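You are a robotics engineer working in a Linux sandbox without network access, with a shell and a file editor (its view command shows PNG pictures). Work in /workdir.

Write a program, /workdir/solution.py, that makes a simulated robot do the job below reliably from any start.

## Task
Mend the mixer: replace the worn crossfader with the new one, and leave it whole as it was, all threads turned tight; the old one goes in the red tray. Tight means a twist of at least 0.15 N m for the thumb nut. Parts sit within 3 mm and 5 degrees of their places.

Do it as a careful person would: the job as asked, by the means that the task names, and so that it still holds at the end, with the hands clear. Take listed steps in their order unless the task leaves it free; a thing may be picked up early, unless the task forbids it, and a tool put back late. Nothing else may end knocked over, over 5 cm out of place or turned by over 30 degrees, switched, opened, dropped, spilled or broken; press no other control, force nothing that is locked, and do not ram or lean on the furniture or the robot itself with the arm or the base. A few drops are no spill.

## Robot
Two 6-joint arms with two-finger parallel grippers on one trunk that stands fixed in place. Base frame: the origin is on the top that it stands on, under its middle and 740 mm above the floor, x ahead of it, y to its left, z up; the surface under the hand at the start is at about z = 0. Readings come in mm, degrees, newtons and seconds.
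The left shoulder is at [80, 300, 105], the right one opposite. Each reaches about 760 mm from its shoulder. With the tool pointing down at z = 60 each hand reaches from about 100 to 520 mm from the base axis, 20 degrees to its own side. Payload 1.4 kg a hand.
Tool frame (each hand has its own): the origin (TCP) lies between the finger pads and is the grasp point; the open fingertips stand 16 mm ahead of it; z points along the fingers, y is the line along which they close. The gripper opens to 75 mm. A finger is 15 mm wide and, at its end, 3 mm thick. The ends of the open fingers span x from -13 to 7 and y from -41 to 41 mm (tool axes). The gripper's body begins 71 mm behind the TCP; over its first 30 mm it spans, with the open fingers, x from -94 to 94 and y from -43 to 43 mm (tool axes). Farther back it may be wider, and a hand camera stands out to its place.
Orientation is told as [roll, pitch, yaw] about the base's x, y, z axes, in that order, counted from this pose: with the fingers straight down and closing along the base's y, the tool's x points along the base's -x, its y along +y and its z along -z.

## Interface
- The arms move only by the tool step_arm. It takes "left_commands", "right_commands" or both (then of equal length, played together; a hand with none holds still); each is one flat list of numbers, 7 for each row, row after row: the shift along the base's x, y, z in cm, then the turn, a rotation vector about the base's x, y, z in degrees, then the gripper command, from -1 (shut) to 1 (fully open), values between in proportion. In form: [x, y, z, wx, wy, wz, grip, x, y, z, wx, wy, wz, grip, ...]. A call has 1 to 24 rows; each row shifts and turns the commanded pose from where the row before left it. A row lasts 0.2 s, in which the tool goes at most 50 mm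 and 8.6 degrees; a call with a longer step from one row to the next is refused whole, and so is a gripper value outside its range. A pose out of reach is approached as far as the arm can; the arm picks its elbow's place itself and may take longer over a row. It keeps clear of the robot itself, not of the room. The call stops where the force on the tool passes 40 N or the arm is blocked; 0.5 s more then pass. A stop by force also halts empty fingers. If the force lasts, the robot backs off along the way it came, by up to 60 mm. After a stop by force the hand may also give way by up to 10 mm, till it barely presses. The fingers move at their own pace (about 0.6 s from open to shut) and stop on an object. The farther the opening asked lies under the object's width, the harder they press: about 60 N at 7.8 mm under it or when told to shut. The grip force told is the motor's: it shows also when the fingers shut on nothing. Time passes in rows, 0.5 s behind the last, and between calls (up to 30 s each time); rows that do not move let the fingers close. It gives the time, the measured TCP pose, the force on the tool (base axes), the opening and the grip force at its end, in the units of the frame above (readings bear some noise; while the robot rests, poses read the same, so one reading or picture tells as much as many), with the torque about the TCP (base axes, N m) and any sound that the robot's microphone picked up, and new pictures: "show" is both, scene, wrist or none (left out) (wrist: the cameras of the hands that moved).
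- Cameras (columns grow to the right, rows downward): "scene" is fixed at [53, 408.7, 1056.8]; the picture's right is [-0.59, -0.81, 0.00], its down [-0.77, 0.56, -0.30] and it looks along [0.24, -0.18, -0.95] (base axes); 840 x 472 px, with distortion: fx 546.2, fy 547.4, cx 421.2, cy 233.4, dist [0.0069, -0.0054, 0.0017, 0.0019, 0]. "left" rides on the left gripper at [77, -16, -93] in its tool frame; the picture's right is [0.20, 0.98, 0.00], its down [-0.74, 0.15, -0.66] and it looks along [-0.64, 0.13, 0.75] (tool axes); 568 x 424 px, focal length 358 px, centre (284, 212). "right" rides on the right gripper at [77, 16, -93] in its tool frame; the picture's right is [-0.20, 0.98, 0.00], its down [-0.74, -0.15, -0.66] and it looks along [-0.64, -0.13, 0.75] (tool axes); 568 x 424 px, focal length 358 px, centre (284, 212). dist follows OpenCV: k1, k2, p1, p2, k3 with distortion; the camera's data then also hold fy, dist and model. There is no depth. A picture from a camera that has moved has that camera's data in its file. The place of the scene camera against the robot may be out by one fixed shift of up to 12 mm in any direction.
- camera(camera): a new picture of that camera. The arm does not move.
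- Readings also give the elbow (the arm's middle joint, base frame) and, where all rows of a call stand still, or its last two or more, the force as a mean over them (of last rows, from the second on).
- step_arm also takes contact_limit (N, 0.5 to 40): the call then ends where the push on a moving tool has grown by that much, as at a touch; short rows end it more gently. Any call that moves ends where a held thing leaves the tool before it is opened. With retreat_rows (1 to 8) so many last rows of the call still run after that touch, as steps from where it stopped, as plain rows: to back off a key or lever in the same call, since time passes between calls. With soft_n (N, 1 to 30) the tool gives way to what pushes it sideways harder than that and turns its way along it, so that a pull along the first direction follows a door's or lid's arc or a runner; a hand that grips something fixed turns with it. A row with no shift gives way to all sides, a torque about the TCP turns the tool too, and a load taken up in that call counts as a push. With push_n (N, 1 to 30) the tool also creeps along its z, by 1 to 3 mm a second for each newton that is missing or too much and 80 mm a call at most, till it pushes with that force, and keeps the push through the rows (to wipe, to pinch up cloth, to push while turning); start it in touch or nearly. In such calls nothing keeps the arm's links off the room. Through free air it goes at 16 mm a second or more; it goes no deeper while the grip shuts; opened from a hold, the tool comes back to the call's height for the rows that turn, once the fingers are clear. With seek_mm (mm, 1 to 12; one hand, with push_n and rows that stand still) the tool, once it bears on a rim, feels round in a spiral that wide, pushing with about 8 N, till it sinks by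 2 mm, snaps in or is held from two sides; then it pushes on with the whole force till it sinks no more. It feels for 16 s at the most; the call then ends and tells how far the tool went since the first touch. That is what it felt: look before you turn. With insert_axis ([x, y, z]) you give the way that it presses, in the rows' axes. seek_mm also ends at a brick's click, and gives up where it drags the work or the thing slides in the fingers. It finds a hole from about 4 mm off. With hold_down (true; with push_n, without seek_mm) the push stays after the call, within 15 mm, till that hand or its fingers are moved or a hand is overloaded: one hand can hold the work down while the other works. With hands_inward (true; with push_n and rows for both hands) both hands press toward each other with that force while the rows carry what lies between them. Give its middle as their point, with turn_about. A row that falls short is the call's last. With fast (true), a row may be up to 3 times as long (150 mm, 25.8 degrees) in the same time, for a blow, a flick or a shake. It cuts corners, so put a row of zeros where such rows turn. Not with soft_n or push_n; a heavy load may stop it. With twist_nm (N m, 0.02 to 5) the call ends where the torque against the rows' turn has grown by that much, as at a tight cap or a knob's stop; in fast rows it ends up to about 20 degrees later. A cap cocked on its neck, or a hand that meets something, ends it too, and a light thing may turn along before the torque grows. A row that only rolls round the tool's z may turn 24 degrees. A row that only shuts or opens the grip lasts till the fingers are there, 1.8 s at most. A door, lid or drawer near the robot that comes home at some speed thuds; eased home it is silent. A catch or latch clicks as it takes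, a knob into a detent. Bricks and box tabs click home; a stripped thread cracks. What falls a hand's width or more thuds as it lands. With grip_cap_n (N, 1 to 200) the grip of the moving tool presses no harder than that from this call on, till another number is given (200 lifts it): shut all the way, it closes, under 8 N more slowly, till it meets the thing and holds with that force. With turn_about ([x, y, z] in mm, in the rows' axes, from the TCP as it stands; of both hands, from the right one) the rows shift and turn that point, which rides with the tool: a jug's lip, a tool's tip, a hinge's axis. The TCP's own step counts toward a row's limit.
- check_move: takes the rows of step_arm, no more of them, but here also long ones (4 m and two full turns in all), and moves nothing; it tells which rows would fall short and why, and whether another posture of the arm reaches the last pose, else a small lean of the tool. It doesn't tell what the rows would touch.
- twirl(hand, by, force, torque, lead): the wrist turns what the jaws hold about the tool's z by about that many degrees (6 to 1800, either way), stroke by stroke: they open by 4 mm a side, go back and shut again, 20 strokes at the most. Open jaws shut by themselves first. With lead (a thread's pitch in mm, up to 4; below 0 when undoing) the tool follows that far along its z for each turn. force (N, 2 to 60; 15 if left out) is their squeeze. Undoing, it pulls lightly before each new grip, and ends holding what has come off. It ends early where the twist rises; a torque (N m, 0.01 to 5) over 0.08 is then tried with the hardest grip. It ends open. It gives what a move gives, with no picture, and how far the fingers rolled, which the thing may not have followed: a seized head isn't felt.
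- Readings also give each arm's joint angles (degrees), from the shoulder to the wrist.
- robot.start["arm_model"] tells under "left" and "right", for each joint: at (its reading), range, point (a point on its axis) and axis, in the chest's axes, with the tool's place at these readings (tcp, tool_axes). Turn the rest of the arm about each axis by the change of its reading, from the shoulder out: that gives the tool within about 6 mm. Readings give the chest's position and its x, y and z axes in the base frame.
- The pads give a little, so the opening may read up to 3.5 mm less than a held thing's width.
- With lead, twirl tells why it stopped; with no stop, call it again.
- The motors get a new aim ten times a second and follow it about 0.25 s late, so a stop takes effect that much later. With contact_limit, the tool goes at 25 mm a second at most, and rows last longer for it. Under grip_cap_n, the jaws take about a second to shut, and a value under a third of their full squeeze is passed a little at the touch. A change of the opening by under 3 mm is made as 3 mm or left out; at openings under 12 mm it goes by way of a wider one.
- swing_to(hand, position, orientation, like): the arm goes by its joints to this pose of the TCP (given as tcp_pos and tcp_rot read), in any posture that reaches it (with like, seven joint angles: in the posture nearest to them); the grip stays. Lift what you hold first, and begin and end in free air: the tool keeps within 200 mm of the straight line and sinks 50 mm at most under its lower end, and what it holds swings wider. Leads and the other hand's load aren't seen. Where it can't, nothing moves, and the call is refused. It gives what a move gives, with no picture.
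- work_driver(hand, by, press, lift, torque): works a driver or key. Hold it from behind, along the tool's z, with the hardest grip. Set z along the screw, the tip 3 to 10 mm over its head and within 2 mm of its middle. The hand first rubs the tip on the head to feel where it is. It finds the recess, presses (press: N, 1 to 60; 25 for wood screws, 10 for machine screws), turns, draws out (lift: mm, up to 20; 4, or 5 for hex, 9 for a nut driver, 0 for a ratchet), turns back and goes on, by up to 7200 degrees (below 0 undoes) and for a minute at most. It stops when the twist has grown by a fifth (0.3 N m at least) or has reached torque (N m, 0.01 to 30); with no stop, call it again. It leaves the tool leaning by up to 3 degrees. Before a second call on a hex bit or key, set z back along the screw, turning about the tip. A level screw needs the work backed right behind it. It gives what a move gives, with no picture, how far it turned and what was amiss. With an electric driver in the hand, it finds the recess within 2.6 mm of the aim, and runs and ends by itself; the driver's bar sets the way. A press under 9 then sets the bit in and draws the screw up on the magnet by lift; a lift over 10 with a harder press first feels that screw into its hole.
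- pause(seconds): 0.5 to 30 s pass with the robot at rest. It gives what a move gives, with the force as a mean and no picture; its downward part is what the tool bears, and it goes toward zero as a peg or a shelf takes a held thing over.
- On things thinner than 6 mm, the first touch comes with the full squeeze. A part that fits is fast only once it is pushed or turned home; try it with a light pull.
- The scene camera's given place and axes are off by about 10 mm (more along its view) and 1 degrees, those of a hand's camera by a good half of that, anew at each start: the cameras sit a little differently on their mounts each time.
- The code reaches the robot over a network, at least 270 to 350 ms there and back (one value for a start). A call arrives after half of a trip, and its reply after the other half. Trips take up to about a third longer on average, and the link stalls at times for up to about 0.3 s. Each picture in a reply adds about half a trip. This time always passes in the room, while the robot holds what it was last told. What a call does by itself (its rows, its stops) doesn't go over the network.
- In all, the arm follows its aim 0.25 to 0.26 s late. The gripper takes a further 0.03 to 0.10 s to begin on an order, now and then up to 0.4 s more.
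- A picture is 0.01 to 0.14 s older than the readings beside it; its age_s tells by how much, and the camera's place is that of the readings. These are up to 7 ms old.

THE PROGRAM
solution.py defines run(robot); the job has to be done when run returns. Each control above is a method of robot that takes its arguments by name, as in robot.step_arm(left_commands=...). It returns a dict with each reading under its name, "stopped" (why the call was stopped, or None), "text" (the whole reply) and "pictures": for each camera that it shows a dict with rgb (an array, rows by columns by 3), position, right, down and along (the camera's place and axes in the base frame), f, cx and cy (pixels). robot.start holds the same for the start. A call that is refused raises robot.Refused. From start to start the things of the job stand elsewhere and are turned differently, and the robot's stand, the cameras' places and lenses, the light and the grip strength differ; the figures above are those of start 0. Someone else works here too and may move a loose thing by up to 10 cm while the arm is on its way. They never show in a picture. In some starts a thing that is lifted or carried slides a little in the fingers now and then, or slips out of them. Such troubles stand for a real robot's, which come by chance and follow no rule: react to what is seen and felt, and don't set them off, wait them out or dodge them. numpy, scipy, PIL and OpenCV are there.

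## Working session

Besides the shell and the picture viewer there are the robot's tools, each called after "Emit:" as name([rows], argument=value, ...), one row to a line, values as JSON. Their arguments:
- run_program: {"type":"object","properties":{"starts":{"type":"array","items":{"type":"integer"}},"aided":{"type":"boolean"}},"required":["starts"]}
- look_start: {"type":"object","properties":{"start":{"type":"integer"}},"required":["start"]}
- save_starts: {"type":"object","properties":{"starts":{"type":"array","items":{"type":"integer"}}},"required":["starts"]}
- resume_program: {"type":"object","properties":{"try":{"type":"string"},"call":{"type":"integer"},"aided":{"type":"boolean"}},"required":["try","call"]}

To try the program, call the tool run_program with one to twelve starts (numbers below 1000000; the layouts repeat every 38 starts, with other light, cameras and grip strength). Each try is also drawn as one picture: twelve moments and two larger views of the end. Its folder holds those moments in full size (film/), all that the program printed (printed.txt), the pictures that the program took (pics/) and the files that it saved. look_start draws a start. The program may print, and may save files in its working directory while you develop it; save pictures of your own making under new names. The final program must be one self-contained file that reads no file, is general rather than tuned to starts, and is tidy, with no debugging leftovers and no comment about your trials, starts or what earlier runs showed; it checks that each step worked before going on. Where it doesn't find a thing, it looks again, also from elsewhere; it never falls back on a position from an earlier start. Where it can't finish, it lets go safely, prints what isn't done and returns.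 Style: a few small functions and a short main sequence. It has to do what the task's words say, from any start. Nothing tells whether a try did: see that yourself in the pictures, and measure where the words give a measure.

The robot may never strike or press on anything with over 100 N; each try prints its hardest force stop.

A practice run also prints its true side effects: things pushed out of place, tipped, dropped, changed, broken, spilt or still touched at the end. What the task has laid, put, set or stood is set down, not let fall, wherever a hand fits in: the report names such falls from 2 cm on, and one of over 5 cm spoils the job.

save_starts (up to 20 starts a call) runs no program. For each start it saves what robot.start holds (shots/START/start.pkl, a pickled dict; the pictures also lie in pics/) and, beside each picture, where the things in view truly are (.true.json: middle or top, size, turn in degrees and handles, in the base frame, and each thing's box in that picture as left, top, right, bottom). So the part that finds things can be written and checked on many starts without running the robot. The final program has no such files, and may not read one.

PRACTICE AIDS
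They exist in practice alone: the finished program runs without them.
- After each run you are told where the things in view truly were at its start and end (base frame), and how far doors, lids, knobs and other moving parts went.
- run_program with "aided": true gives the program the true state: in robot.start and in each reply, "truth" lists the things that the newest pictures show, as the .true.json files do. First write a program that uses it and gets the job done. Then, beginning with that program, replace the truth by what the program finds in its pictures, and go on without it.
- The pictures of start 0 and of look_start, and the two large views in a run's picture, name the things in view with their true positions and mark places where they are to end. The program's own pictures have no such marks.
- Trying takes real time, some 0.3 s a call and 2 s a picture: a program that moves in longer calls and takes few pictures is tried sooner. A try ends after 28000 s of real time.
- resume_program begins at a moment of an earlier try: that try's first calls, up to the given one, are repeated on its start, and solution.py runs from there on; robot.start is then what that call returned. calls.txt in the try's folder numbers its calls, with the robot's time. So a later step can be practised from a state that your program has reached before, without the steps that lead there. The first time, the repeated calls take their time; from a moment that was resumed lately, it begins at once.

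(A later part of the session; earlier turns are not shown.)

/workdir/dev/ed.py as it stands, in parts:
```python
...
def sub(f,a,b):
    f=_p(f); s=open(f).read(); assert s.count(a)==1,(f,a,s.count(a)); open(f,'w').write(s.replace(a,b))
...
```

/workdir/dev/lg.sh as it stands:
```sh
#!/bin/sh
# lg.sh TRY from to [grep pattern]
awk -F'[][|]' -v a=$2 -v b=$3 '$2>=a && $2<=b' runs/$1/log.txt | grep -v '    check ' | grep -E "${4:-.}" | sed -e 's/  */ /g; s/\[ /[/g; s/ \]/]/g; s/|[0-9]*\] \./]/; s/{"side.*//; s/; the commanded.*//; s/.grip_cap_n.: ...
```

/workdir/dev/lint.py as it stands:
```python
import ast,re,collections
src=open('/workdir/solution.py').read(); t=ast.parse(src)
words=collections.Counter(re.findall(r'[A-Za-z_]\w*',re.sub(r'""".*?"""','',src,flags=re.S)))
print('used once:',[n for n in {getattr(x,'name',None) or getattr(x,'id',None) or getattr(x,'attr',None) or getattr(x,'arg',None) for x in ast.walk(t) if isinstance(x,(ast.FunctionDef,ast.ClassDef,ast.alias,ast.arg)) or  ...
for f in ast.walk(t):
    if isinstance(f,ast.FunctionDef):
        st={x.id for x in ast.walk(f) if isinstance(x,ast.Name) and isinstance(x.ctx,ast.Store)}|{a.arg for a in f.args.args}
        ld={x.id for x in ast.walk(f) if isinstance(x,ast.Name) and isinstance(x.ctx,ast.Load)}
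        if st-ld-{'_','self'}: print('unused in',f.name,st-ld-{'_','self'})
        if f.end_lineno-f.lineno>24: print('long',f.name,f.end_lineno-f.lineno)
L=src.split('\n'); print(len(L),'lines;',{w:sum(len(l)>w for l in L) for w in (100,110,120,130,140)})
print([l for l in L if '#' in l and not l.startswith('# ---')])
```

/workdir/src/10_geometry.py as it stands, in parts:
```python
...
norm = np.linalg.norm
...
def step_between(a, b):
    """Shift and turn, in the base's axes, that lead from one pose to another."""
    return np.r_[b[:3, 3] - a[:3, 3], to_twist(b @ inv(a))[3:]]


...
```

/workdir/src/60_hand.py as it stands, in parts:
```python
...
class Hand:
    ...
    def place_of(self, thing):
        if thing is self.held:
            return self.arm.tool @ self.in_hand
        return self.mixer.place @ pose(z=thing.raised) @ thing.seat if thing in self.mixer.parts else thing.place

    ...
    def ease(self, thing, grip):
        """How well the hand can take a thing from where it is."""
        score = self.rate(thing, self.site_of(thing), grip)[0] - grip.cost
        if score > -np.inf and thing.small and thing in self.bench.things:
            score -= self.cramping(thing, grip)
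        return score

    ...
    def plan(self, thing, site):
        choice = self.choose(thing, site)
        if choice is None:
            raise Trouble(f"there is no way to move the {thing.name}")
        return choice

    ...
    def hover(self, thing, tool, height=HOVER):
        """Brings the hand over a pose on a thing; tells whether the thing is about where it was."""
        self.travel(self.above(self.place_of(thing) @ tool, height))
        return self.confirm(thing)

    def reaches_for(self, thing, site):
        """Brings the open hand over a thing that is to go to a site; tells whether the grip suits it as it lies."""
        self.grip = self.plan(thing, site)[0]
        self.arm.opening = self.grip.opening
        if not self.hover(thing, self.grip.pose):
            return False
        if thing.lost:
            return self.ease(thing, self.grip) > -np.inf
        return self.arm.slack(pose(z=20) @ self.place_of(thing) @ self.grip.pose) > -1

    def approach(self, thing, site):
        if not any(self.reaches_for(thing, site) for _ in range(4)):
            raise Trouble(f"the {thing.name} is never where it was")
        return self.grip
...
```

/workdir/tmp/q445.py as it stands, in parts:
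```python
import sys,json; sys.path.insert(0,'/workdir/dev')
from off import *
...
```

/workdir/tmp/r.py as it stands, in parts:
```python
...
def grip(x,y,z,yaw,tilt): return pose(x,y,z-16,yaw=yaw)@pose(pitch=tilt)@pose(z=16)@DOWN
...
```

View /workdir/tmp/o.png

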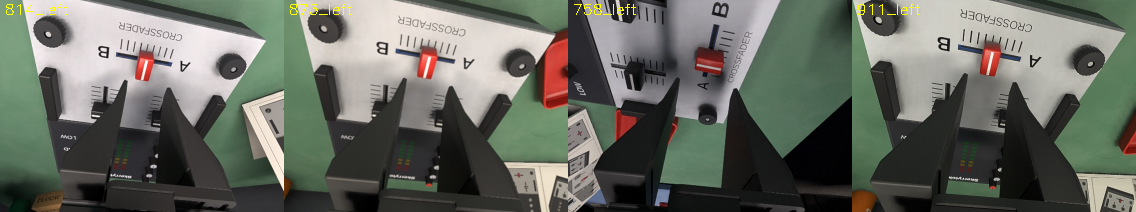

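```bash
cd /workdir; W=130 sh dev/lg.sh 052_start399 26 592 'plan|locate|PRINT' | cut -c1-110 | head -14; echo; W=130 sh dev/lg.sh 054_start468 352 375 'plan|locate|PRINT' | cut -c1-110; echo; W=130 sh dev/lg.sh 054_start479 362 400 'plan|locate|PRINT' | cut -c1-110; echo; W=130 sh dev/lg.sh 054_start471 574 700 'SINKS|PRINT' | cut -c1-100; W=130 sh dev/lg.sh 054_start458 566 600 'track|locate|PRINT' | cut -c1-120
```

```text
[27|106] locate mixer at [249.5 38.1 2.8] up [0. 0. 1.] hd -176 truth []
[495|119] plan new crossfader w21.4 lean20 to [-170.5 -165.5 10.] roll -44->90
[498|314] locate new crossfader at [90.5 -76.3 14.4] up [0. -1. -0.] hd 128 truth []
[503|328] plan new crossfader w21.4 lean20 to [-170.5 -165.5 10.] roll -43->90
[514|354] locate new crossfader at [-170.8 -163. 25.6] up [-0. -1. -0.] hd 59 truth []
[542|377] plan new crossfader w21.4 lean10 to [-240. 29. 10.] roll -84->-46
[546|410] locate new crossfader at [-176.5 -158.1 27.2] up [-0. -1. 0.] hd 60 truth []
[552|425] plan new crossfader w21.4 lean10 to [-240. 29. 10.] roll -84->-46
[561|443] locate new crossfader at [-240.1 30.6 32.8] up [0. -1. 0.] hd 1 truth []
[569|463] plan new crossfader w7.8 lean30 to [-137.1 179.2 2.8] roll 111->58
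[573|483] locate new crossfader at [-238.4 11.4 25.] up [-0. -1. -0.] hd 1 truth []
[578|495] plan new crossfader w7.8 lean30 to [-137.1 179.2 2.8] roll 116->58
[590|522] locate new crossfader at [-142.3 180.2 8.5] up [0. -0. 1.] hd 76 truth []

[352|988] locate worn crossfader at [520.2 396.7 5.3] up [0. 0. 1.] hd 81 truth []
[356|988] plan new crossfader w19.1 lean0 to [258.4 305.3 31.9] roll -17->-43
[359|1002] locate new crossfader at [434.2 472.2 17.4] up [-0. -1. 0.] hd 44 truth []
[359|1002] PRINT Trouble: there is no way to move the new crossfader.
[364|1013] locate new crossfader at [420.6 486.5 5.9] up [-0. -0. 1.] hd 43 truth []
[368|1013] plan new crossfader w19.1 lean0 to [258.4 305.3 31.9] roll -15->-43
[370|1021] locate new crossfader at [424.1 483.9 0.4] up [-0. 0. 1.] hd 44 truth []

[364|972] locate worn crossfader at [363.9 355.9 1.2] up [0. -0. 1.] hd -130 truth []
[368|972] plan new crossfader w19.1 lean0 to [401.3 164.7 33.9] roll 35->-49
[371|983] locate new crossfader at [310.1 269.1 0.9] up [-0. -0. 1.] hd -41 truth []
[371|983] PRINT Trouble: there is no way to move the new crossfader.
[376|994] locate new crossfader at [299.2 260. -5.4] up [-0. -0. 1.] hd -41 truth []
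[380|994] plan new crossfader w19.1 lean0 to [401.3 164.7 33.9] roll 27->-49
[382|1003] locate new crossfader at [319.6 267.7 -13.9] up [-0. -0. 1.] hd -40 truth []
[382|1003] PRINT Trouble: there is no way to move the new crossfader.
[387|1013] locate new crossfader at [301.6 262.4 -9.7] up [-0. -0. 1.] hd -40 truth []
[391|1013] plan new crossfader w19.1 lean10 to [401.3 164.7 33.9] roll 29->-53
[393|1022] locate new crossfader at [319.9 266.1 -14.8] up [-0. 0. 1.] hd -40 truth []
[399|1037] plan new crossfader w19.1 lean10 to [401.3 164.7 33.9] roll 31->-53

[606|1777] SINKS left cap False [-2. 1.8 10.1] entry-depth 1
[614|1801] SINKS left cap False [-1. 2.7 10.] entry-depth 1
[622|1824] SINKS left cap False [-1.2 1.9 10.] entry-depth 1
[630|1848] SINKS left cap False [-0.5 2.2 10.] entry-depth 1
[638|1872] SINKS left cap False [1.5 1.4 10.] entry-depth 1
[646|1896] SINKS left cap False [-1.1 1.9 10.] entry-depth 1
[654|1919] SINKS left cap False [-0.5 1.6 10.] entry-depth 1
[662|1943] SINKS left cap False [-0.7 1.5 10.] entry-depth 1
[670|1967] SINKS left cap False [-1.7 1.5 10.] entry-depth 1
[678|1990] SINKS left cap False [-0.7 1.1 10.] entry-depth 1
[678|1990] PRINT Trouble: the left cap does not go onto its seat.
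[574|1484] locate right nut at [157.9 -117.4 -2.8] up [0. 0. 1.] hd 1 truth []
[583|1499] track right nut False q=0.08 moved [0.6 -1.2 -0. 0. 0. 0.1] miss [0.2 3. -33.1]
[583|1499] PRINT Trouble: the right nut is not where it was.
[595|1543] locate right nut at [202.3 -131.7 -13.9] up [-0. 0. 1.] hd -6 truth []
```

```bash
cd /workdir; cat > tmp/ed89.py <<'E'
import sys; sys.path.insert(0,'/workdir/dev')
from ed import *
sub('60_hand','''        """Brings the open hand over a thing that is to go to a site; tells whether the grip suits it as it lies."""
        self.grip = self.plan(thing, site)[0]
        self.arm.opening = self.grip.opening
        if not self.hover(thing, self.grip.pose):
            return False
''','''        """Brings the open hand over a thing that is to go to a site; tells whether the grip suits it as it lies.

        From each posture a thing shows a little elsewhere, so the grip is kept through a small shift.
        """
        self.grip, old = self.plan(thing, site)[0], self.place_of(thing)
        self.arm.opening = self.grip.opening
        if not self.hover(thing, self.grip.pose):
            change = step_between(old, self.place_of(thing))
            slight = norm(change[:2]) < 40 and norm(change[3:]) < 15 and self.ease(thing, self.grip) > -np.inf
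            if not (slight and self.hover(thing, self.grip.pose)):
                return False
''')
E
python3 tmp/ed89.py; sh build.sh; python3 dev/lint.py; python3 dev/ck.py cap=4800; sh build.sh rec; rm -rf runs/05[0-2]_*/pics; sed -n '/def hover/,/def approach/p' src/60_hand.py
```

```text
used once: ['numpy', '__add__']
long render 26
unused in patch {'rest'}
2069 lines; {100: 197, 110: 77, 120: 0, 130: 0, 140: 0}
[]
    def hover(self, thing, tool, height=HOVER):
        """Brings the hand over a pose on a thing; tells whether the thing is about where it was."""
        self.travel(self.above(self.place_of(thing) @ tool, height))
        return self.confirm(thing)

    def reaches_for(self, thing, site):
        """Brings the open hand over a thing that is to go to a site; tells whether the grip suits it as it lies.

        From each posture a thing shows a little elsewhere, so the grip is kept through a small shift.
        """
        self.grip, old = self.plan(thing, site)[0], self.place_of(thing)
        self.arm.opening = self.grip.opening
        if not self.hover(thing, self.grip.pose):
            change = step_between(old, self.place_of(thing))
            slight = norm(change[:2]) < 40 and norm(change[3:]) < 15 and self.ease(thing, self.grip) > -np.inf
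            if not (slight and self.hover(thing, self.grip.pose)):
                return False
        if thing.lost:
            return self.ease(thing, self.grip) > -np.inf
        return self.arm.slack(pose(z=20) @ self.place_of(thing) @ self.grip.pose) > -1

    def approach(self, thing, site):
```

Emit:
run_program(starts=[498,502,505,507,510,513,514,519,525,531])

```text
start 498: the program ran to its end; ended at 2035 s after 725 calls; force stops 0; side effects: none; picture: runs/055_start498/film.png
truly, at the start (base frame, mm): scratch mixer middle [287.0, 165.0, 38.0], turned -146.0 degrees; face plate middle [245.0, 227.0, 69.0], turned -146.0 degrees; new crossfader middle [143.0, -74.0, 10.0], turned 29.0 degrees; thumb nut middle [289.0, 314.0, 69.0], turned -146.0 degrees; black fader cap middle [296.0, 217.0, 72.0], turned -146.0 degrees; thumb nut middle [148.0, 219.0, 69.0], turned -146.0 degrees; black fader cap middle [236.0, 176.0, 72.0], turned -146.0 degrees; red fader cap middle [227.0, 254.0, 72.0], turned -146.0 degrees; scrap tray top [415.0, 384.0, 4.0], turned -115.0 degrees; cable tie tub middle [389.0, -346.0, 56.0], turned -135.0 degrees; red tray middle [415.0, 384.0, 13.0], turned -115.0 degrees; leaflet middle [712.0, 278.0, 133.0], turned -125.0 degrees; contact cleaner tin middle [212.0, -509.0, 70.0], turned -135.0 degrees
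truly, at the end (base frame, mm): scratch mixer middle [287.0, 165.0, 38.0], turned -146.0 degrees; face plate middle [245.0, 228.0, 69.0], turned -146.0 degrees; new crossfader middle [228.0, 254.0, 54.0], turned -146.0 degrees; thumb nut middle [290.0, 314.0, 69.0], turned -59.0 degrees; black fader cap middle [296.0, 217.0, 72.0], turned -146.0 degrees; thumb nut middle [149.0, 219.0, 69.0], turned -60.0 degrees; black fader cap middle [236.0, 177.0, 72.0], turned -146.0 degrees; red fader cap middle [228.0, 254.0, 72.0], turned -146.0 degrees; worn crossfader middle [414.0, 385.0, 23.0], turned -115.0 degrees; scrap tray top [415.0, 384.0, 4.0], turned -115.0 degrees; jack packet middle [297.0, -424.0, 20.0], turned -128.0 degrees; contact cleaner tin middle [212.0, -509.0, 70.0], turned -135.0 degrees; cable tie tub middle [389.0, -346.0, 56.0], turned -135.0 degrees; red tray middle [415.0, 384.0, 13.0], turned -115.0 degrees
[725] The mixer is mended.

start 502: the program ran to its end; ended at 2265 s after 775 calls; force stops 0; side effects: none; picture: runs/055_start502/film.png
truly, at the start (base frame, mm): scratch mixer middle [378.0, -279.0, 38.0], turned -40.0 degrees; face plate middle [329.0, -336.0, 69.0], turned -40.0 degrees; new crossfader middle [625.0, -299.0, 10.0], turned 101.0 degrees; thumb nut middle [234.0, -317.0, 69.0], turned -40.0 degrees; black fader cap middle [326.0, -285.0, 72.0], turned -40.0 degrees; thumb nut middle [364.0, -427.0, 69.0], turned -40.0 degrees; black fader cap middle [381.0, -331.0, 72.0], turned -40.0 degrees; red fader cap middle [309.0, -361.0, 72.0], turned -40.0 degrees; worn crossfader middle [309.0, -361.0, 54.0], turned -40.0 degrees; red tray middle [161.0, -120.0, 13.0], turned -20.0 degrees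; leaflet middle [440.0, 224.0, 133.0], turned -56.0 degrees; gaffer roll middle [64.0, 700.0, 24.0], turned -45.0 degrees
truly, at the end (base frame, mm): scratch mixer middle [378.0, -280.0, 38.0], turned -40.0 degrees; face plate middle [329.0, -337.0, 69.0], turned -39.0 degrees; new crossfader middle [310.0, -362.0, 54.0], turned -40.0 degrees; thumb nut middle [235.0, -319.0, 69.0], turned 47.0 degrees; black fader cap middle [326.0, -286.0, 72.0], turned -39.0 degrees; thumb nut middle [365.0, -428.0, 69.0], turned 84.0 degrees; black fader cap middle [381.0, -332.0, 72.0], turned -40.0 degrees; red fader cap middle [310.0, -362.0, 72.0], turned 141.0 degrees; worn crossfader middle [168.0, -121.0, 23.0], turned -21.0 degrees; red tray middle [161.0, -120.0, 13.0], turned -20.0 degrees; leaflet middle [440.0, 224.0, 133.0], turned -56.0 degrees; gaffer roll middle [64.0, 700.0, 24.0], turned -45.0 degrees
[246] Trouble: the hand is held up on its way to the right nut.
[775] The mixer is mended.

start 505: the program ran to its end; ended at 2781 s after 1259 calls; force stops 0; side effects: none; picture: runs/055_start505/film.png
truly, at the start (base frame, mm): scratch mixer middle [322.0, 144.0, 38.0], turned -132.0 degrees; face plate middle [267.0, 194.0, 69.0], turned -132.0 degrees; new crossfader middle [186.0, -1.0, 10.0], turned 95.0 degrees; thumb nut middle [289.0, 289.0, 69.0], turned -132.0 degrees; black fader cap middle [318.0, 196.0, 72.0], turned -132.0 degrees; thumb nut middle [175.0, 163.0, 69.0], turned -132.0 degrees; black fader cap middle [270.0, 143.0, 72.0], turned -132.0 degrees; red fader cap middle [243.0, 216.0, 72.0], turned -132.0 degrees; worn crossfader middle [243.0, 216.0, 54.0], turned -132.0 degrees; scrap tray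 top [526.0, 382.0, 4.0], turned -151.0 degrees; cable tie tub middle [389.0, -346.0, 56.0], turned -135.0 degrees; red tray middle [526.0, 382.0, 13.0], turned -151.0 degrees; jack packet middle [297.0, -424.0, 20.0], turned -128.0 degrees; leaflet middle [832.0, 210.0, 133.0], turned -138.0 degrees
truly, at the end (base frame, mm): scratch mixer middle [316.0, 148.0, 38.0], turned -132.0 degrees; face plate middle [260.0, 198.0, 69.0], turned -132.0 degrees; new crossfader middle [236.0, 220.0, 54.0], turned 48.0 degrees; thumb nut middle [282.0, 293.0, 69.0], turned 98.0 degrees; black fader cap middle [311.0, 200.0, 72.0], turned 48.0 degrees; thumb nut middle [168.0, 166.0, 69.0], turned -35.0 degrees; black fader cap middle [263.0, 147.0, 72.0], turned -131.0 degrees; red fader cap middle [236.0, 220.0, 72.0], turned -132.0 degrees; worn crossfader middle [525.0, 383.0, 23.0], turned -150.0 degrees; jack packet middle [297.0, -424.0, 20.0], turned -128.0 degrees; contact cleaner tin middle [212.0, -509.0, 70.0], turned -135.0 degrees; cable tie tub middle [389.0, -346.0, 56.0], turned -135.0 degrees; red tray middle [526.0, 382.0, 13.0], turned -151.0 degrees
[67] Trouble: stopped in row 5 (left hand): the held thing left the tool; the commanded pose is now the measured on
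[343] Trouble: stopped in row 6 (left hand): the held thing left the tool; the commanded pose is now the measured on
[462] Trouble: the fingers do not get around the new crossfader.
[664] Trouble: a pose is out of reach.
[823] Trouble: the left nut is not to be seen.
[842] Trouble: a pose is out of reach.
[886] Trouble: there is no way to move the left nut.
[1259] The mixer is mended.

start 507: the program ran to its end; ended at 2058 s after 735 calls; force stops 0; side effects: none; picture: runs/055_start507/film.png
truly, at the start (base frame, mm): scratch mixer middle [399.0, 97.0, 38.0], turned -156.0 degrees; face plate middle [368.0, 165.0, 69.0], turned -156.0 degrees; new crossfader middle [172.0, -50.0, 10.0], turned 177.0 degrees; thumb nut middle [427.0, 243.0, 69.0], turned -156.0 degrees; black fader cap middle [416.0, 146.0, 72.0], turned -156.0 degrees; thumb nut middle [272.0, 174.0, 69.0], turned -156.0 degrees; black fader cap middle [350.0, 117.0, 72.0], turned -156.0 degrees; red fader cap middle [355.0, 195.0, 72.0], turned -156.0 degrees; worn crossfader middle [355.0, 195.0, 54.0], turned -156.0 degrees; scrap tray top [204.0, 406.0, 4.0], turned 78.0 degrees; cable tie tub middle [389.0, -276.0, 56.0], turned -135.0 degrees; jack packet middle [297.0, -354.0, 20.0], turned -128.0 degrees; red tray middle [204.0, 406.0, 13.0], turned 78.0 degrees; contact cleaner tin middle [212.0, -438.0, 70.0], turned -135.0 degrees; leaflet middle [815.0, 283.0, 133.0], turned -124.0 degrees
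truly, at the end (base frame, mm): scratch mixer middle [399.0, 98.0, 38.0], turned -156.0 degrees; face plate middle [369.0, 167.0, 69.0], turned -156.0 degrees; new crossfader middle [356.0, 196.0, 54.0], turned 23.0 degrees; thumb nut middle [428.0, 244.0, 69.0], turned -88.0 degrees; black fader cap middle [417.0, 147.0, 72.0], turned -157.0 degrees; thumb nut middle [272.0, 176.0, 69.0], turned -51.0 degrees; black fader cap middle [351.0, 118.0, 72.0], turned -157.0 degrees; red fader cap middle [356.0, 196.0, 72.0], turned -157.0 degrees; worn crossfader middle [202.0, 405.0, 23.0], turned -73.0 degrees; scrap tray top [204.0, 406.0, 4.0], turned 78.0 degrees; contact cleaner tin middle [212.0, -438.0, 70.0], turned -135.0 degrees; jack packet middle [297.0, -354.0, 20.0], turned -128.0 degrees; red tray middle [204.0, 406.0, 13.0], turned 78.0 degrees; cable tie tub middle [389.0, -276.0, 56.0], turned -135.0 degrees
[735] The mixer is mended.

start 510: the program ran to its end; ended at 1969 s after 724 calls; force stops 0; side effects: none; picture: runs/055_start510/film.png
truly, at the start (base frame, mm): scratch mixer middle [374.0, 1.0, 38.0], turned -124.0 degrees; face plate middle [312.0, 44.0, 69.0], turned -124.0 degrees; new crossfader middle [241.0, 232.0, 10.0], turned -155.0 degrees; thumb nut middle [322.0, 140.0, 69.0], turned -124.0 degrees; black fader cap middle [363.0, 53.0, 72.0], turned -124.0 degrees; thumb nut middle [226.0, 0.0, 69.0], turned -124.0 degrees; black fader cap middle [323.0, -7.0, 72.0], turned -124.0 degrees; red fader cap middle [286.0, 62.0, 72.0], turned -124.0 degrees; scrap tray top [403.0, 314.0, 4.0], turned -130.0 degrees; red tray middle [403.0, 314.0, 13.0], turned -130.0 degrees; cable tie tub middle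 [389.0, -417.0, 56.0], turned -135.0 degrees; jack packet middle [297.0, -495.0, 20.0], turned -128.0 degrees; leaflet middle [752.0, 189.0, 133.0], turned -130.0 degrees
truly, at the end (base frame, mm): scratch mixer middle [375.0, 7.0, 38.0], turned -126.0 degrees; face plate middle [314.0, 53.0, 69.0], turned -126.0 degrees; thumb nut middle [327.0, 148.0, 69.0], turned -28.0 degrees; black fader cap middle [365.0, 59.0, 72.0], turned 53.0 degrees; thumb nut middle [226.0, 12.0, 69.0], turned -19.0 degrees; black fader cap middle [323.0, 1.0, 72.0], turned -127.0 degrees; red fader cap middle [288.0, 71.0, 72.0], turned -127.0 degrees; worn crossfader middle [405.0, 315.0, 23.0], turned -130.0 degrees; scrap tray top [403.0, 314.0, 4.0], turned -130.0 degrees; cable tie tub middle [389.0, -417.0, 56.0], turned -135.0 degrees; jack packet middle [297.0, -495.0, 20.0], turned -128.0 degrees; red tray middle [403.0, 314.0, 13.0], turned -130.0 degrees
[724] The mixer is mended.

start 513: the program ran to its end; ended at 2436 s after 1250 calls; force stops 0; side effects: none; picture: runs/055_start513/film.png
truly, at the start (base frame, mm): scratch mixer middle [249.0, 42.0, 38.0], turned -178.0 degrees; face plate middle [246.0, 117.0, 69.0], turned -178.0 degrees; new crossfader middle [74.0, -107.0, 10.0], turned -54.0 degrees; thumb nut middle [329.0, 167.0, 69.0], turned -178.0 degrees; black fader cap middle [283.0, 82.0, 72.0], turned -178.0 degrees; thumb nut middle [159.0, 161.0, 69.0], turned -178.0 degrees; black fader cap middle [211.0, 79.0, 72.0], turned -178.0 degrees; red fader cap middle [245.0, 149.0, 72.0], turned -178.0 degrees; worn crossfader middle [245.0, 149.0, 54.0], turned -178.0 degrees; scrap tray top [504.0, 48.0, 4.0],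 turned -155.0 degrees; red tray middle [504.0, 48.0, 13.0], turned -155.0 degrees; leaflet middle [662.0, -233.0, 133.0], turned -177.0 degrees; cable tie tub middle [-70.0, -420.0, 56.0], turned 180.0 degrees
truly, at the end (base frame, mm): scratch mixer middle [249.0, 42.0, 38.0], turned -178.0 degrees; face plate middle [247.0, 118.0, 69.0], turned -178.0 degrees; new crossfader middle [246.0, 149.0, 54.0], turned 2.0 degrees; thumb nut middle [330.0, 167.0, 69.0], turned -83.0 degrees; black fader cap middle [284.0, 81.0, 72.0], turned -178.0 degrees; thumb nut middle [160.0, 161.0, 69.0], turned -118.0 degrees; black fader cap middle [212.0, 79.0, 72.0], turned -179.0 degrees; red fader cap middle [246.0, 149.0, 72.0], turned -179.0 degrees; worn crossfader middle [508.0, 44.0, 23.0], turned -95.0 degrees; scrap tray top [504.0, 48.0, 4.0], turned -155.0 degrees; cable tie tub middle [-70.0, -420.0, 56.0], turned 180.0 degrees; jack packet middle [-190.0, -410.0, 20.0], turned -173.0 degrees; red tray middle [504.0, 48.0, 13.0], turned -155.0 degrees
[324] Trouble: a pose is out of reach.
[903] Trouble: stopped in row 6 (left hand): the held thing left the tool; the commanded pose is now the measured on
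[1250] The mixer is mended.

start 514: the program ran to its end; ended at 1945 s after 711 calls; force stops 0; side effects: none; picture: runs/055_start514/film.png
truly, at the start (base frame, mm): scratch mixer middle [402.0, 48.0, 38.0], turned -129.0 degrees; face plate middle [344.0, 96.0, 69.0], turned -129.0 degrees; new crossfader middle [290.0, 352.0, 10.0], turned -164.0 degrees; thumb nut middle [361.0, 191.0, 69.0], turned -129.0 degrees; black fader cap middle [395.0, 100.0, 72.0], turned -129.0 degrees; thumb nut middle [254.0, 59.0, 69.0], turned -129.0 degrees; black fader cap middle [350.0, 44.0, 72.0], turned -129.0 degrees; red fader cap middle [319.0, 116.0, 72.0], turned -129.0 degrees; worn crossfader middle [319.0, 116.0, 54.0], turned -129.0 degrees; scrap tray top [445.0, 418.0, 4.0], turned -134.0 degrees; cable tie tub middle [460.0, -346.0, 56.0], turned -135.0 degrees; jack packet middle [368.0, -424.0, 20.0], turned -128.0 degrees; red tray middle [445.0, 418.0, 13.0], turned -134.0 degrees; leaflet middle [760.0, 261.0, 133.0], turned -132.0 degrees
truly, at the end (base frame, mm): scratch mixer middle [400.0, 48.0, 38.0], turned -128.0 degrees; face plate middle [342.0, 94.0, 69.0], turned -128.0 degrees; new crossfader middle [316.0, 114.0, 54.0], turned 52.0 degrees; thumb nut middle [356.0, 190.0, 69.0], turned -11.0 degrees; black fader cap middle [392.0, 99.0, 72.0], turned -128.0 degrees; thumb nut middle [251.0, 56.0, 69.0], turned -50.0 degrees; black fader cap middle [347.0, 43.0, 72.0], turned -128.0 degrees; red fader cap middle [316.0, 114.0, 72.0], turned -128.0 degrees; worn crossfader middle [445.0, 419.0, 23.0], turned 46.0 degrees; scrap tray top [445.0, 418.0, 4.0], turned -134.0 degrees; contact cleaner tin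 middle [283.0, -509.0, 70.0], turned -135.0 degrees; jack packet middle [368.0, -424.0, 20.0], turned -128.0 degrees; cable tie tub middle [460.0, -346.0, 56.0], turned -135.0 degrees; red tray middle [445.0, 418.0, 13.0], turned -134.0 degrees
[711] The mixer is mended.

start 519: the program ran to its end; ended at 2370 s after 899 calls; force stops 0; side effects: none; picture: runs/055_start519/film.png
truly, at the start (base frame, mm): scratch mixer middle [328.0, -227.0, 38.0], turned 132.0 degrees; face plate middle [383.0, -177.0, 69.0], turned 132.0 degrees; new crossfader middle [147.0, -125.0, 10.0], turned 157.0 degrees; thumb nut middle [475.0, -208.0, 69.0], turned 132.0 degrees; black fader cap middle [380.0, -228.0, 72.0], turned 132.0 degrees; thumb nut middle [361.0, -82.0, 69.0], turned 132.0 degrees; black fader cap middle [332.0, -175.0, 72.0], turned 132.0 degrees; red fader cap middle [407.0, -155.0, 72.0], turned 132.0 degrees; worn crossfader middle [407.0, -155.0, 54.0], turned 132.0 degrees; scrap tray top [451.0, -519.0, 4.0], turned 118.0 degrees; red tray middle [451.0, -519.0, 13.0], turned 118.0 degrees; leaflet middle [269.0, -677.0, 133.0], turned 127.0 degrees
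truly, at the end (base frame, mm): scratch mixer middle [328.0, -227.0, 38.0], turned 132.0 degrees; face plate middle [383.0, -176.0, 69.0], turned 133.0 degrees; new crossfader middle [407.0, -155.0, 54.0], turned -47.0 degrees; thumb nut middle [475.0, -208.0, 69.0], turned -115.0 degrees; black fader cap middle [380.0, -228.0, 72.0], turned 133.0 degrees; thumb nut middle [361.0, -82.0, 69.0], turned -94.0 degrees; black fader cap middle [332.0, -175.0, 72.0], turned 133.0 degrees; red fader cap middle [407.0, -155.0, 72.0], turned 132.0 degrees; worn crossfader middle [450.0, -521.0, 23.0], turned 118.0 degrees; scrap tray top [451.0, -519.0, 4.0], turned 118.0 degrees; red tray middle [451.0, -519.0, 13.0], turned 118.0 degrees; leaflet middle [269.0, -677.0, 133.0], turned 127.0 degrees
[458] Trouble: the new crossfader does not click home.
[899] The mixer is mended.

start 525: the program ran to its end; ended at 1271 s after 723 calls; force stops 0; side effects: none; picture: runs/055_start525/film.png
truly, at the start (base frame, mm): scratch mixer middle [240.0, 23.0, 38.0], turned 172.0 degrees; face plate middle [249.0, 97.0, 69.0], turned 172.0 degrees; new crossfader middle [25.0, -137.0, 10.0], turned 107.0 degrees; thumb nut middle [340.0, 133.0, 69.0], turned 172.0 degrees; black fader cap middle [280.0, 56.0, 72.0], turned 172.0 degrees; thumb nut middle [171.0, 155.0, 69.0], turned 172.0 degrees; black fader cap middle [209.0, 65.0, 72.0], turned 172.0 degrees; red fader cap middle [254.0, 129.0, 72.0], turned 172.0 degrees; scrap tray top [482.0, 111.0, 4.0], turned -162.0 degrees; red tray middle [482.0, 111.0, 13.0], turned -162.0 degrees; leaflet middle [611.0, -208.0, 133.0], turned 166.0 degrees
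truly, at the end (base frame, mm): scratch mixer middle [240.0, 23.0, 38.0], turned 173.0 degrees; face plate middle [249.0, 98.0, 69.0], turned 173.0 degrees; new crossfader middle [-182.0, 142.0, 19.0], turned -76.0 degrees; thumb nut middle [-55.0, 30.0, 12.0], turned -145.0 degrees; black fader cap middle [498.0, 261.0, 9.0], turned 179.0 degrees; thumb nut middle [171.0, 155.0, 69.0], turned 173.0 degrees; black fader cap middle [499.0, 320.0, 9.0], turned 179.0 degrees; red fader cap middle [-262.0, 106.0, 9.0], turned -180.0 degrees; worn crossfader middle [254.0, 129.0, 54.0], turned 173.0 degrees; scrap tray top [482.0, 111.0, 4.0], turned -162.0 degrees; cable tie tub middle [-70.0, -420.0, 56.0], turned 180.0 degrees; red tray middle [482.0, 111.0, 13.0], turned -162.0 degrees; jack packet middle [-190.0, -410.0, 20.0], turned -173.0 degrees
[495] Trouble: stopped in row 15 (left hand): the held thing left the tool; the commanded pose is now the measured o
[543] Trouble: the left nut is not to be seen.
[554] Trouble: there is no way to move the left nut.
[723] Not done: unscrew the left nut, unscrew the right nut, lift off the face plate, scrap the worn crossfader, pre

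start 531: the program ran to its end; ended at 2253 s after 803 calls; force stops 0; side effects: none; picture: runs/055_start531/film.png
truly, at the start (base frame, mm): scratch mixer middle [368.0, -209.0, 38.0], turned 128.0 degrees; face plate middle [427.0, -163.0, 69.0], turned 128.0 degrees; new crossfader middle [-9.0, -195.0, 10.0], turned -117.0 degrees; thumb nut middle [516.0, -202.0, 69.0], turned 128.0 degrees; black fader cap middle [420.0, -214.0, 72.0], turned 128.0 degrees; thumb nut middle [412.0, -67.0, 69.0], turned 128.0 degrees; black fader cap middle [376.0, -157.0, 72.0], turned 128.0 degrees; red fader cap middle [452.0, -144.0, 72.0], turned 128.0 degrees; worn crossfader middle [452.0, -144.0, 54.0], turned 128.0 degrees; scrap tray top [417.0, -571.0, 4.0], turned 157.0 degrees; red tray middle [417.0, -571.0, 13.0], turned 157.0 degrees
truly, at the end (base frame, mm): scratch mixer middle [367.0, -209.0, 38.0], turned 128.0 degrees; face plate middle [426.0, -163.0, 69.0], turned 127.0 degrees; new crossfader middle [452.0, -144.0, 54.0], turned -52.0 degrees; thumb nut middle [516.0, -202.0, 69.0], turned -123.0 degrees; black fader cap middle [419.0, -214.0, 72.0], turned 128.0 degrees; thumb nut middle [412.0, -67.0, 69.0], turned 155.0 degrees; black fader cap middle [375.0, -157.0, 72.0], turned 128.0 degrees; red fader cap middle [452.0, -144.0, 72.0], turned 128.0 degrees; worn crossfader middle [424.0, -576.0, 23.0], turned 157.0 degrees; scrap tray top [417.0, -571.0, 4.0], turned 157.0 degrees; red tray middle [417.0, -571.0, 13.0], turned 157.0 degrees
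[283] Trouble: stopped in row 6 (right hand): the held thing left the tool; the commanded pose is now the measured o
[803] The mixer is mended.
```

```bash
cd /workdir && cat build.sh && ls -la solution.py tmp/final_a.py && ls runs | tail -15
```

```text
cd /workdir; cat src/*.py > solution.py
[ -n "$1" ] && printf '\n\n_CFG = %s\n' "$(python3 -c "import json;print(repr(json.load(open('tmp/cfg.json'))))")" >> solution.py
for t in "$@"; do cat dev/$t.py >> solution.py; done
-rw-r--r-- 1 agent agent 109372 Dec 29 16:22 solution.py
-rw-r--r-- 1 agent agent  99272 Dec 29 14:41 tmp/final_a.py
054_start468
054_start471
054_start473
054_start479
054_start483
055_start498
055_start502
055_start505
055_start507
055_start510
055_start513
055_start514
055_start519
055_start525
055_start531
```

```bash
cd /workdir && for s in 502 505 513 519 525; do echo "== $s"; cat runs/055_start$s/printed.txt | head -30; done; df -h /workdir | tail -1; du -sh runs
```

```text
== 502
[246] Trouble: the hand is held up on its way to the right nut.
[775] The mixer is mended.
== 505
[67] Trouble: stopped in row 5 (left hand): the held thing left the tool; the commanded pose is now the measured on
[343] Trouble: stopped in row 6 (left hand): the held thing left the tool; the commanded pose is now the measured on
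[462] Trouble: the fingers do not get around the new crossfader.
[664] Trouble: a pose is out of reach.
[823] Trouble: the left nut is not to be seen.
[842] Trouble: a pose is out of reach.
[886] Trouble: there is no way to move the left nut.
[1259] The mixer is mended.
== 513
[324] Trouble: a pose is out of reach.
[903] Trouble: stopped in row 6 (left hand): the held thing left the tool; the commanded pose is now the measured on
[1250] The mixer is mended.
== 519
[458] Trouble: the new crossfader does not click home.
[899] The mixer is mended.
== 525
[495] Trouble: stopped in row 15 (left hand): the held thing left the tool; the commanded pose is now the measured o
[543] Trouble: the left nut is not to be seen.
[554] Trouble: there is no way to move the left nut.
[723] Not done: unscrew the left nut, unscrew the right nut, lift off the face plate, scrap the worn crossfader, pre
/dev/vda        252G   11G   71G  14% /
9.3G	runs
```

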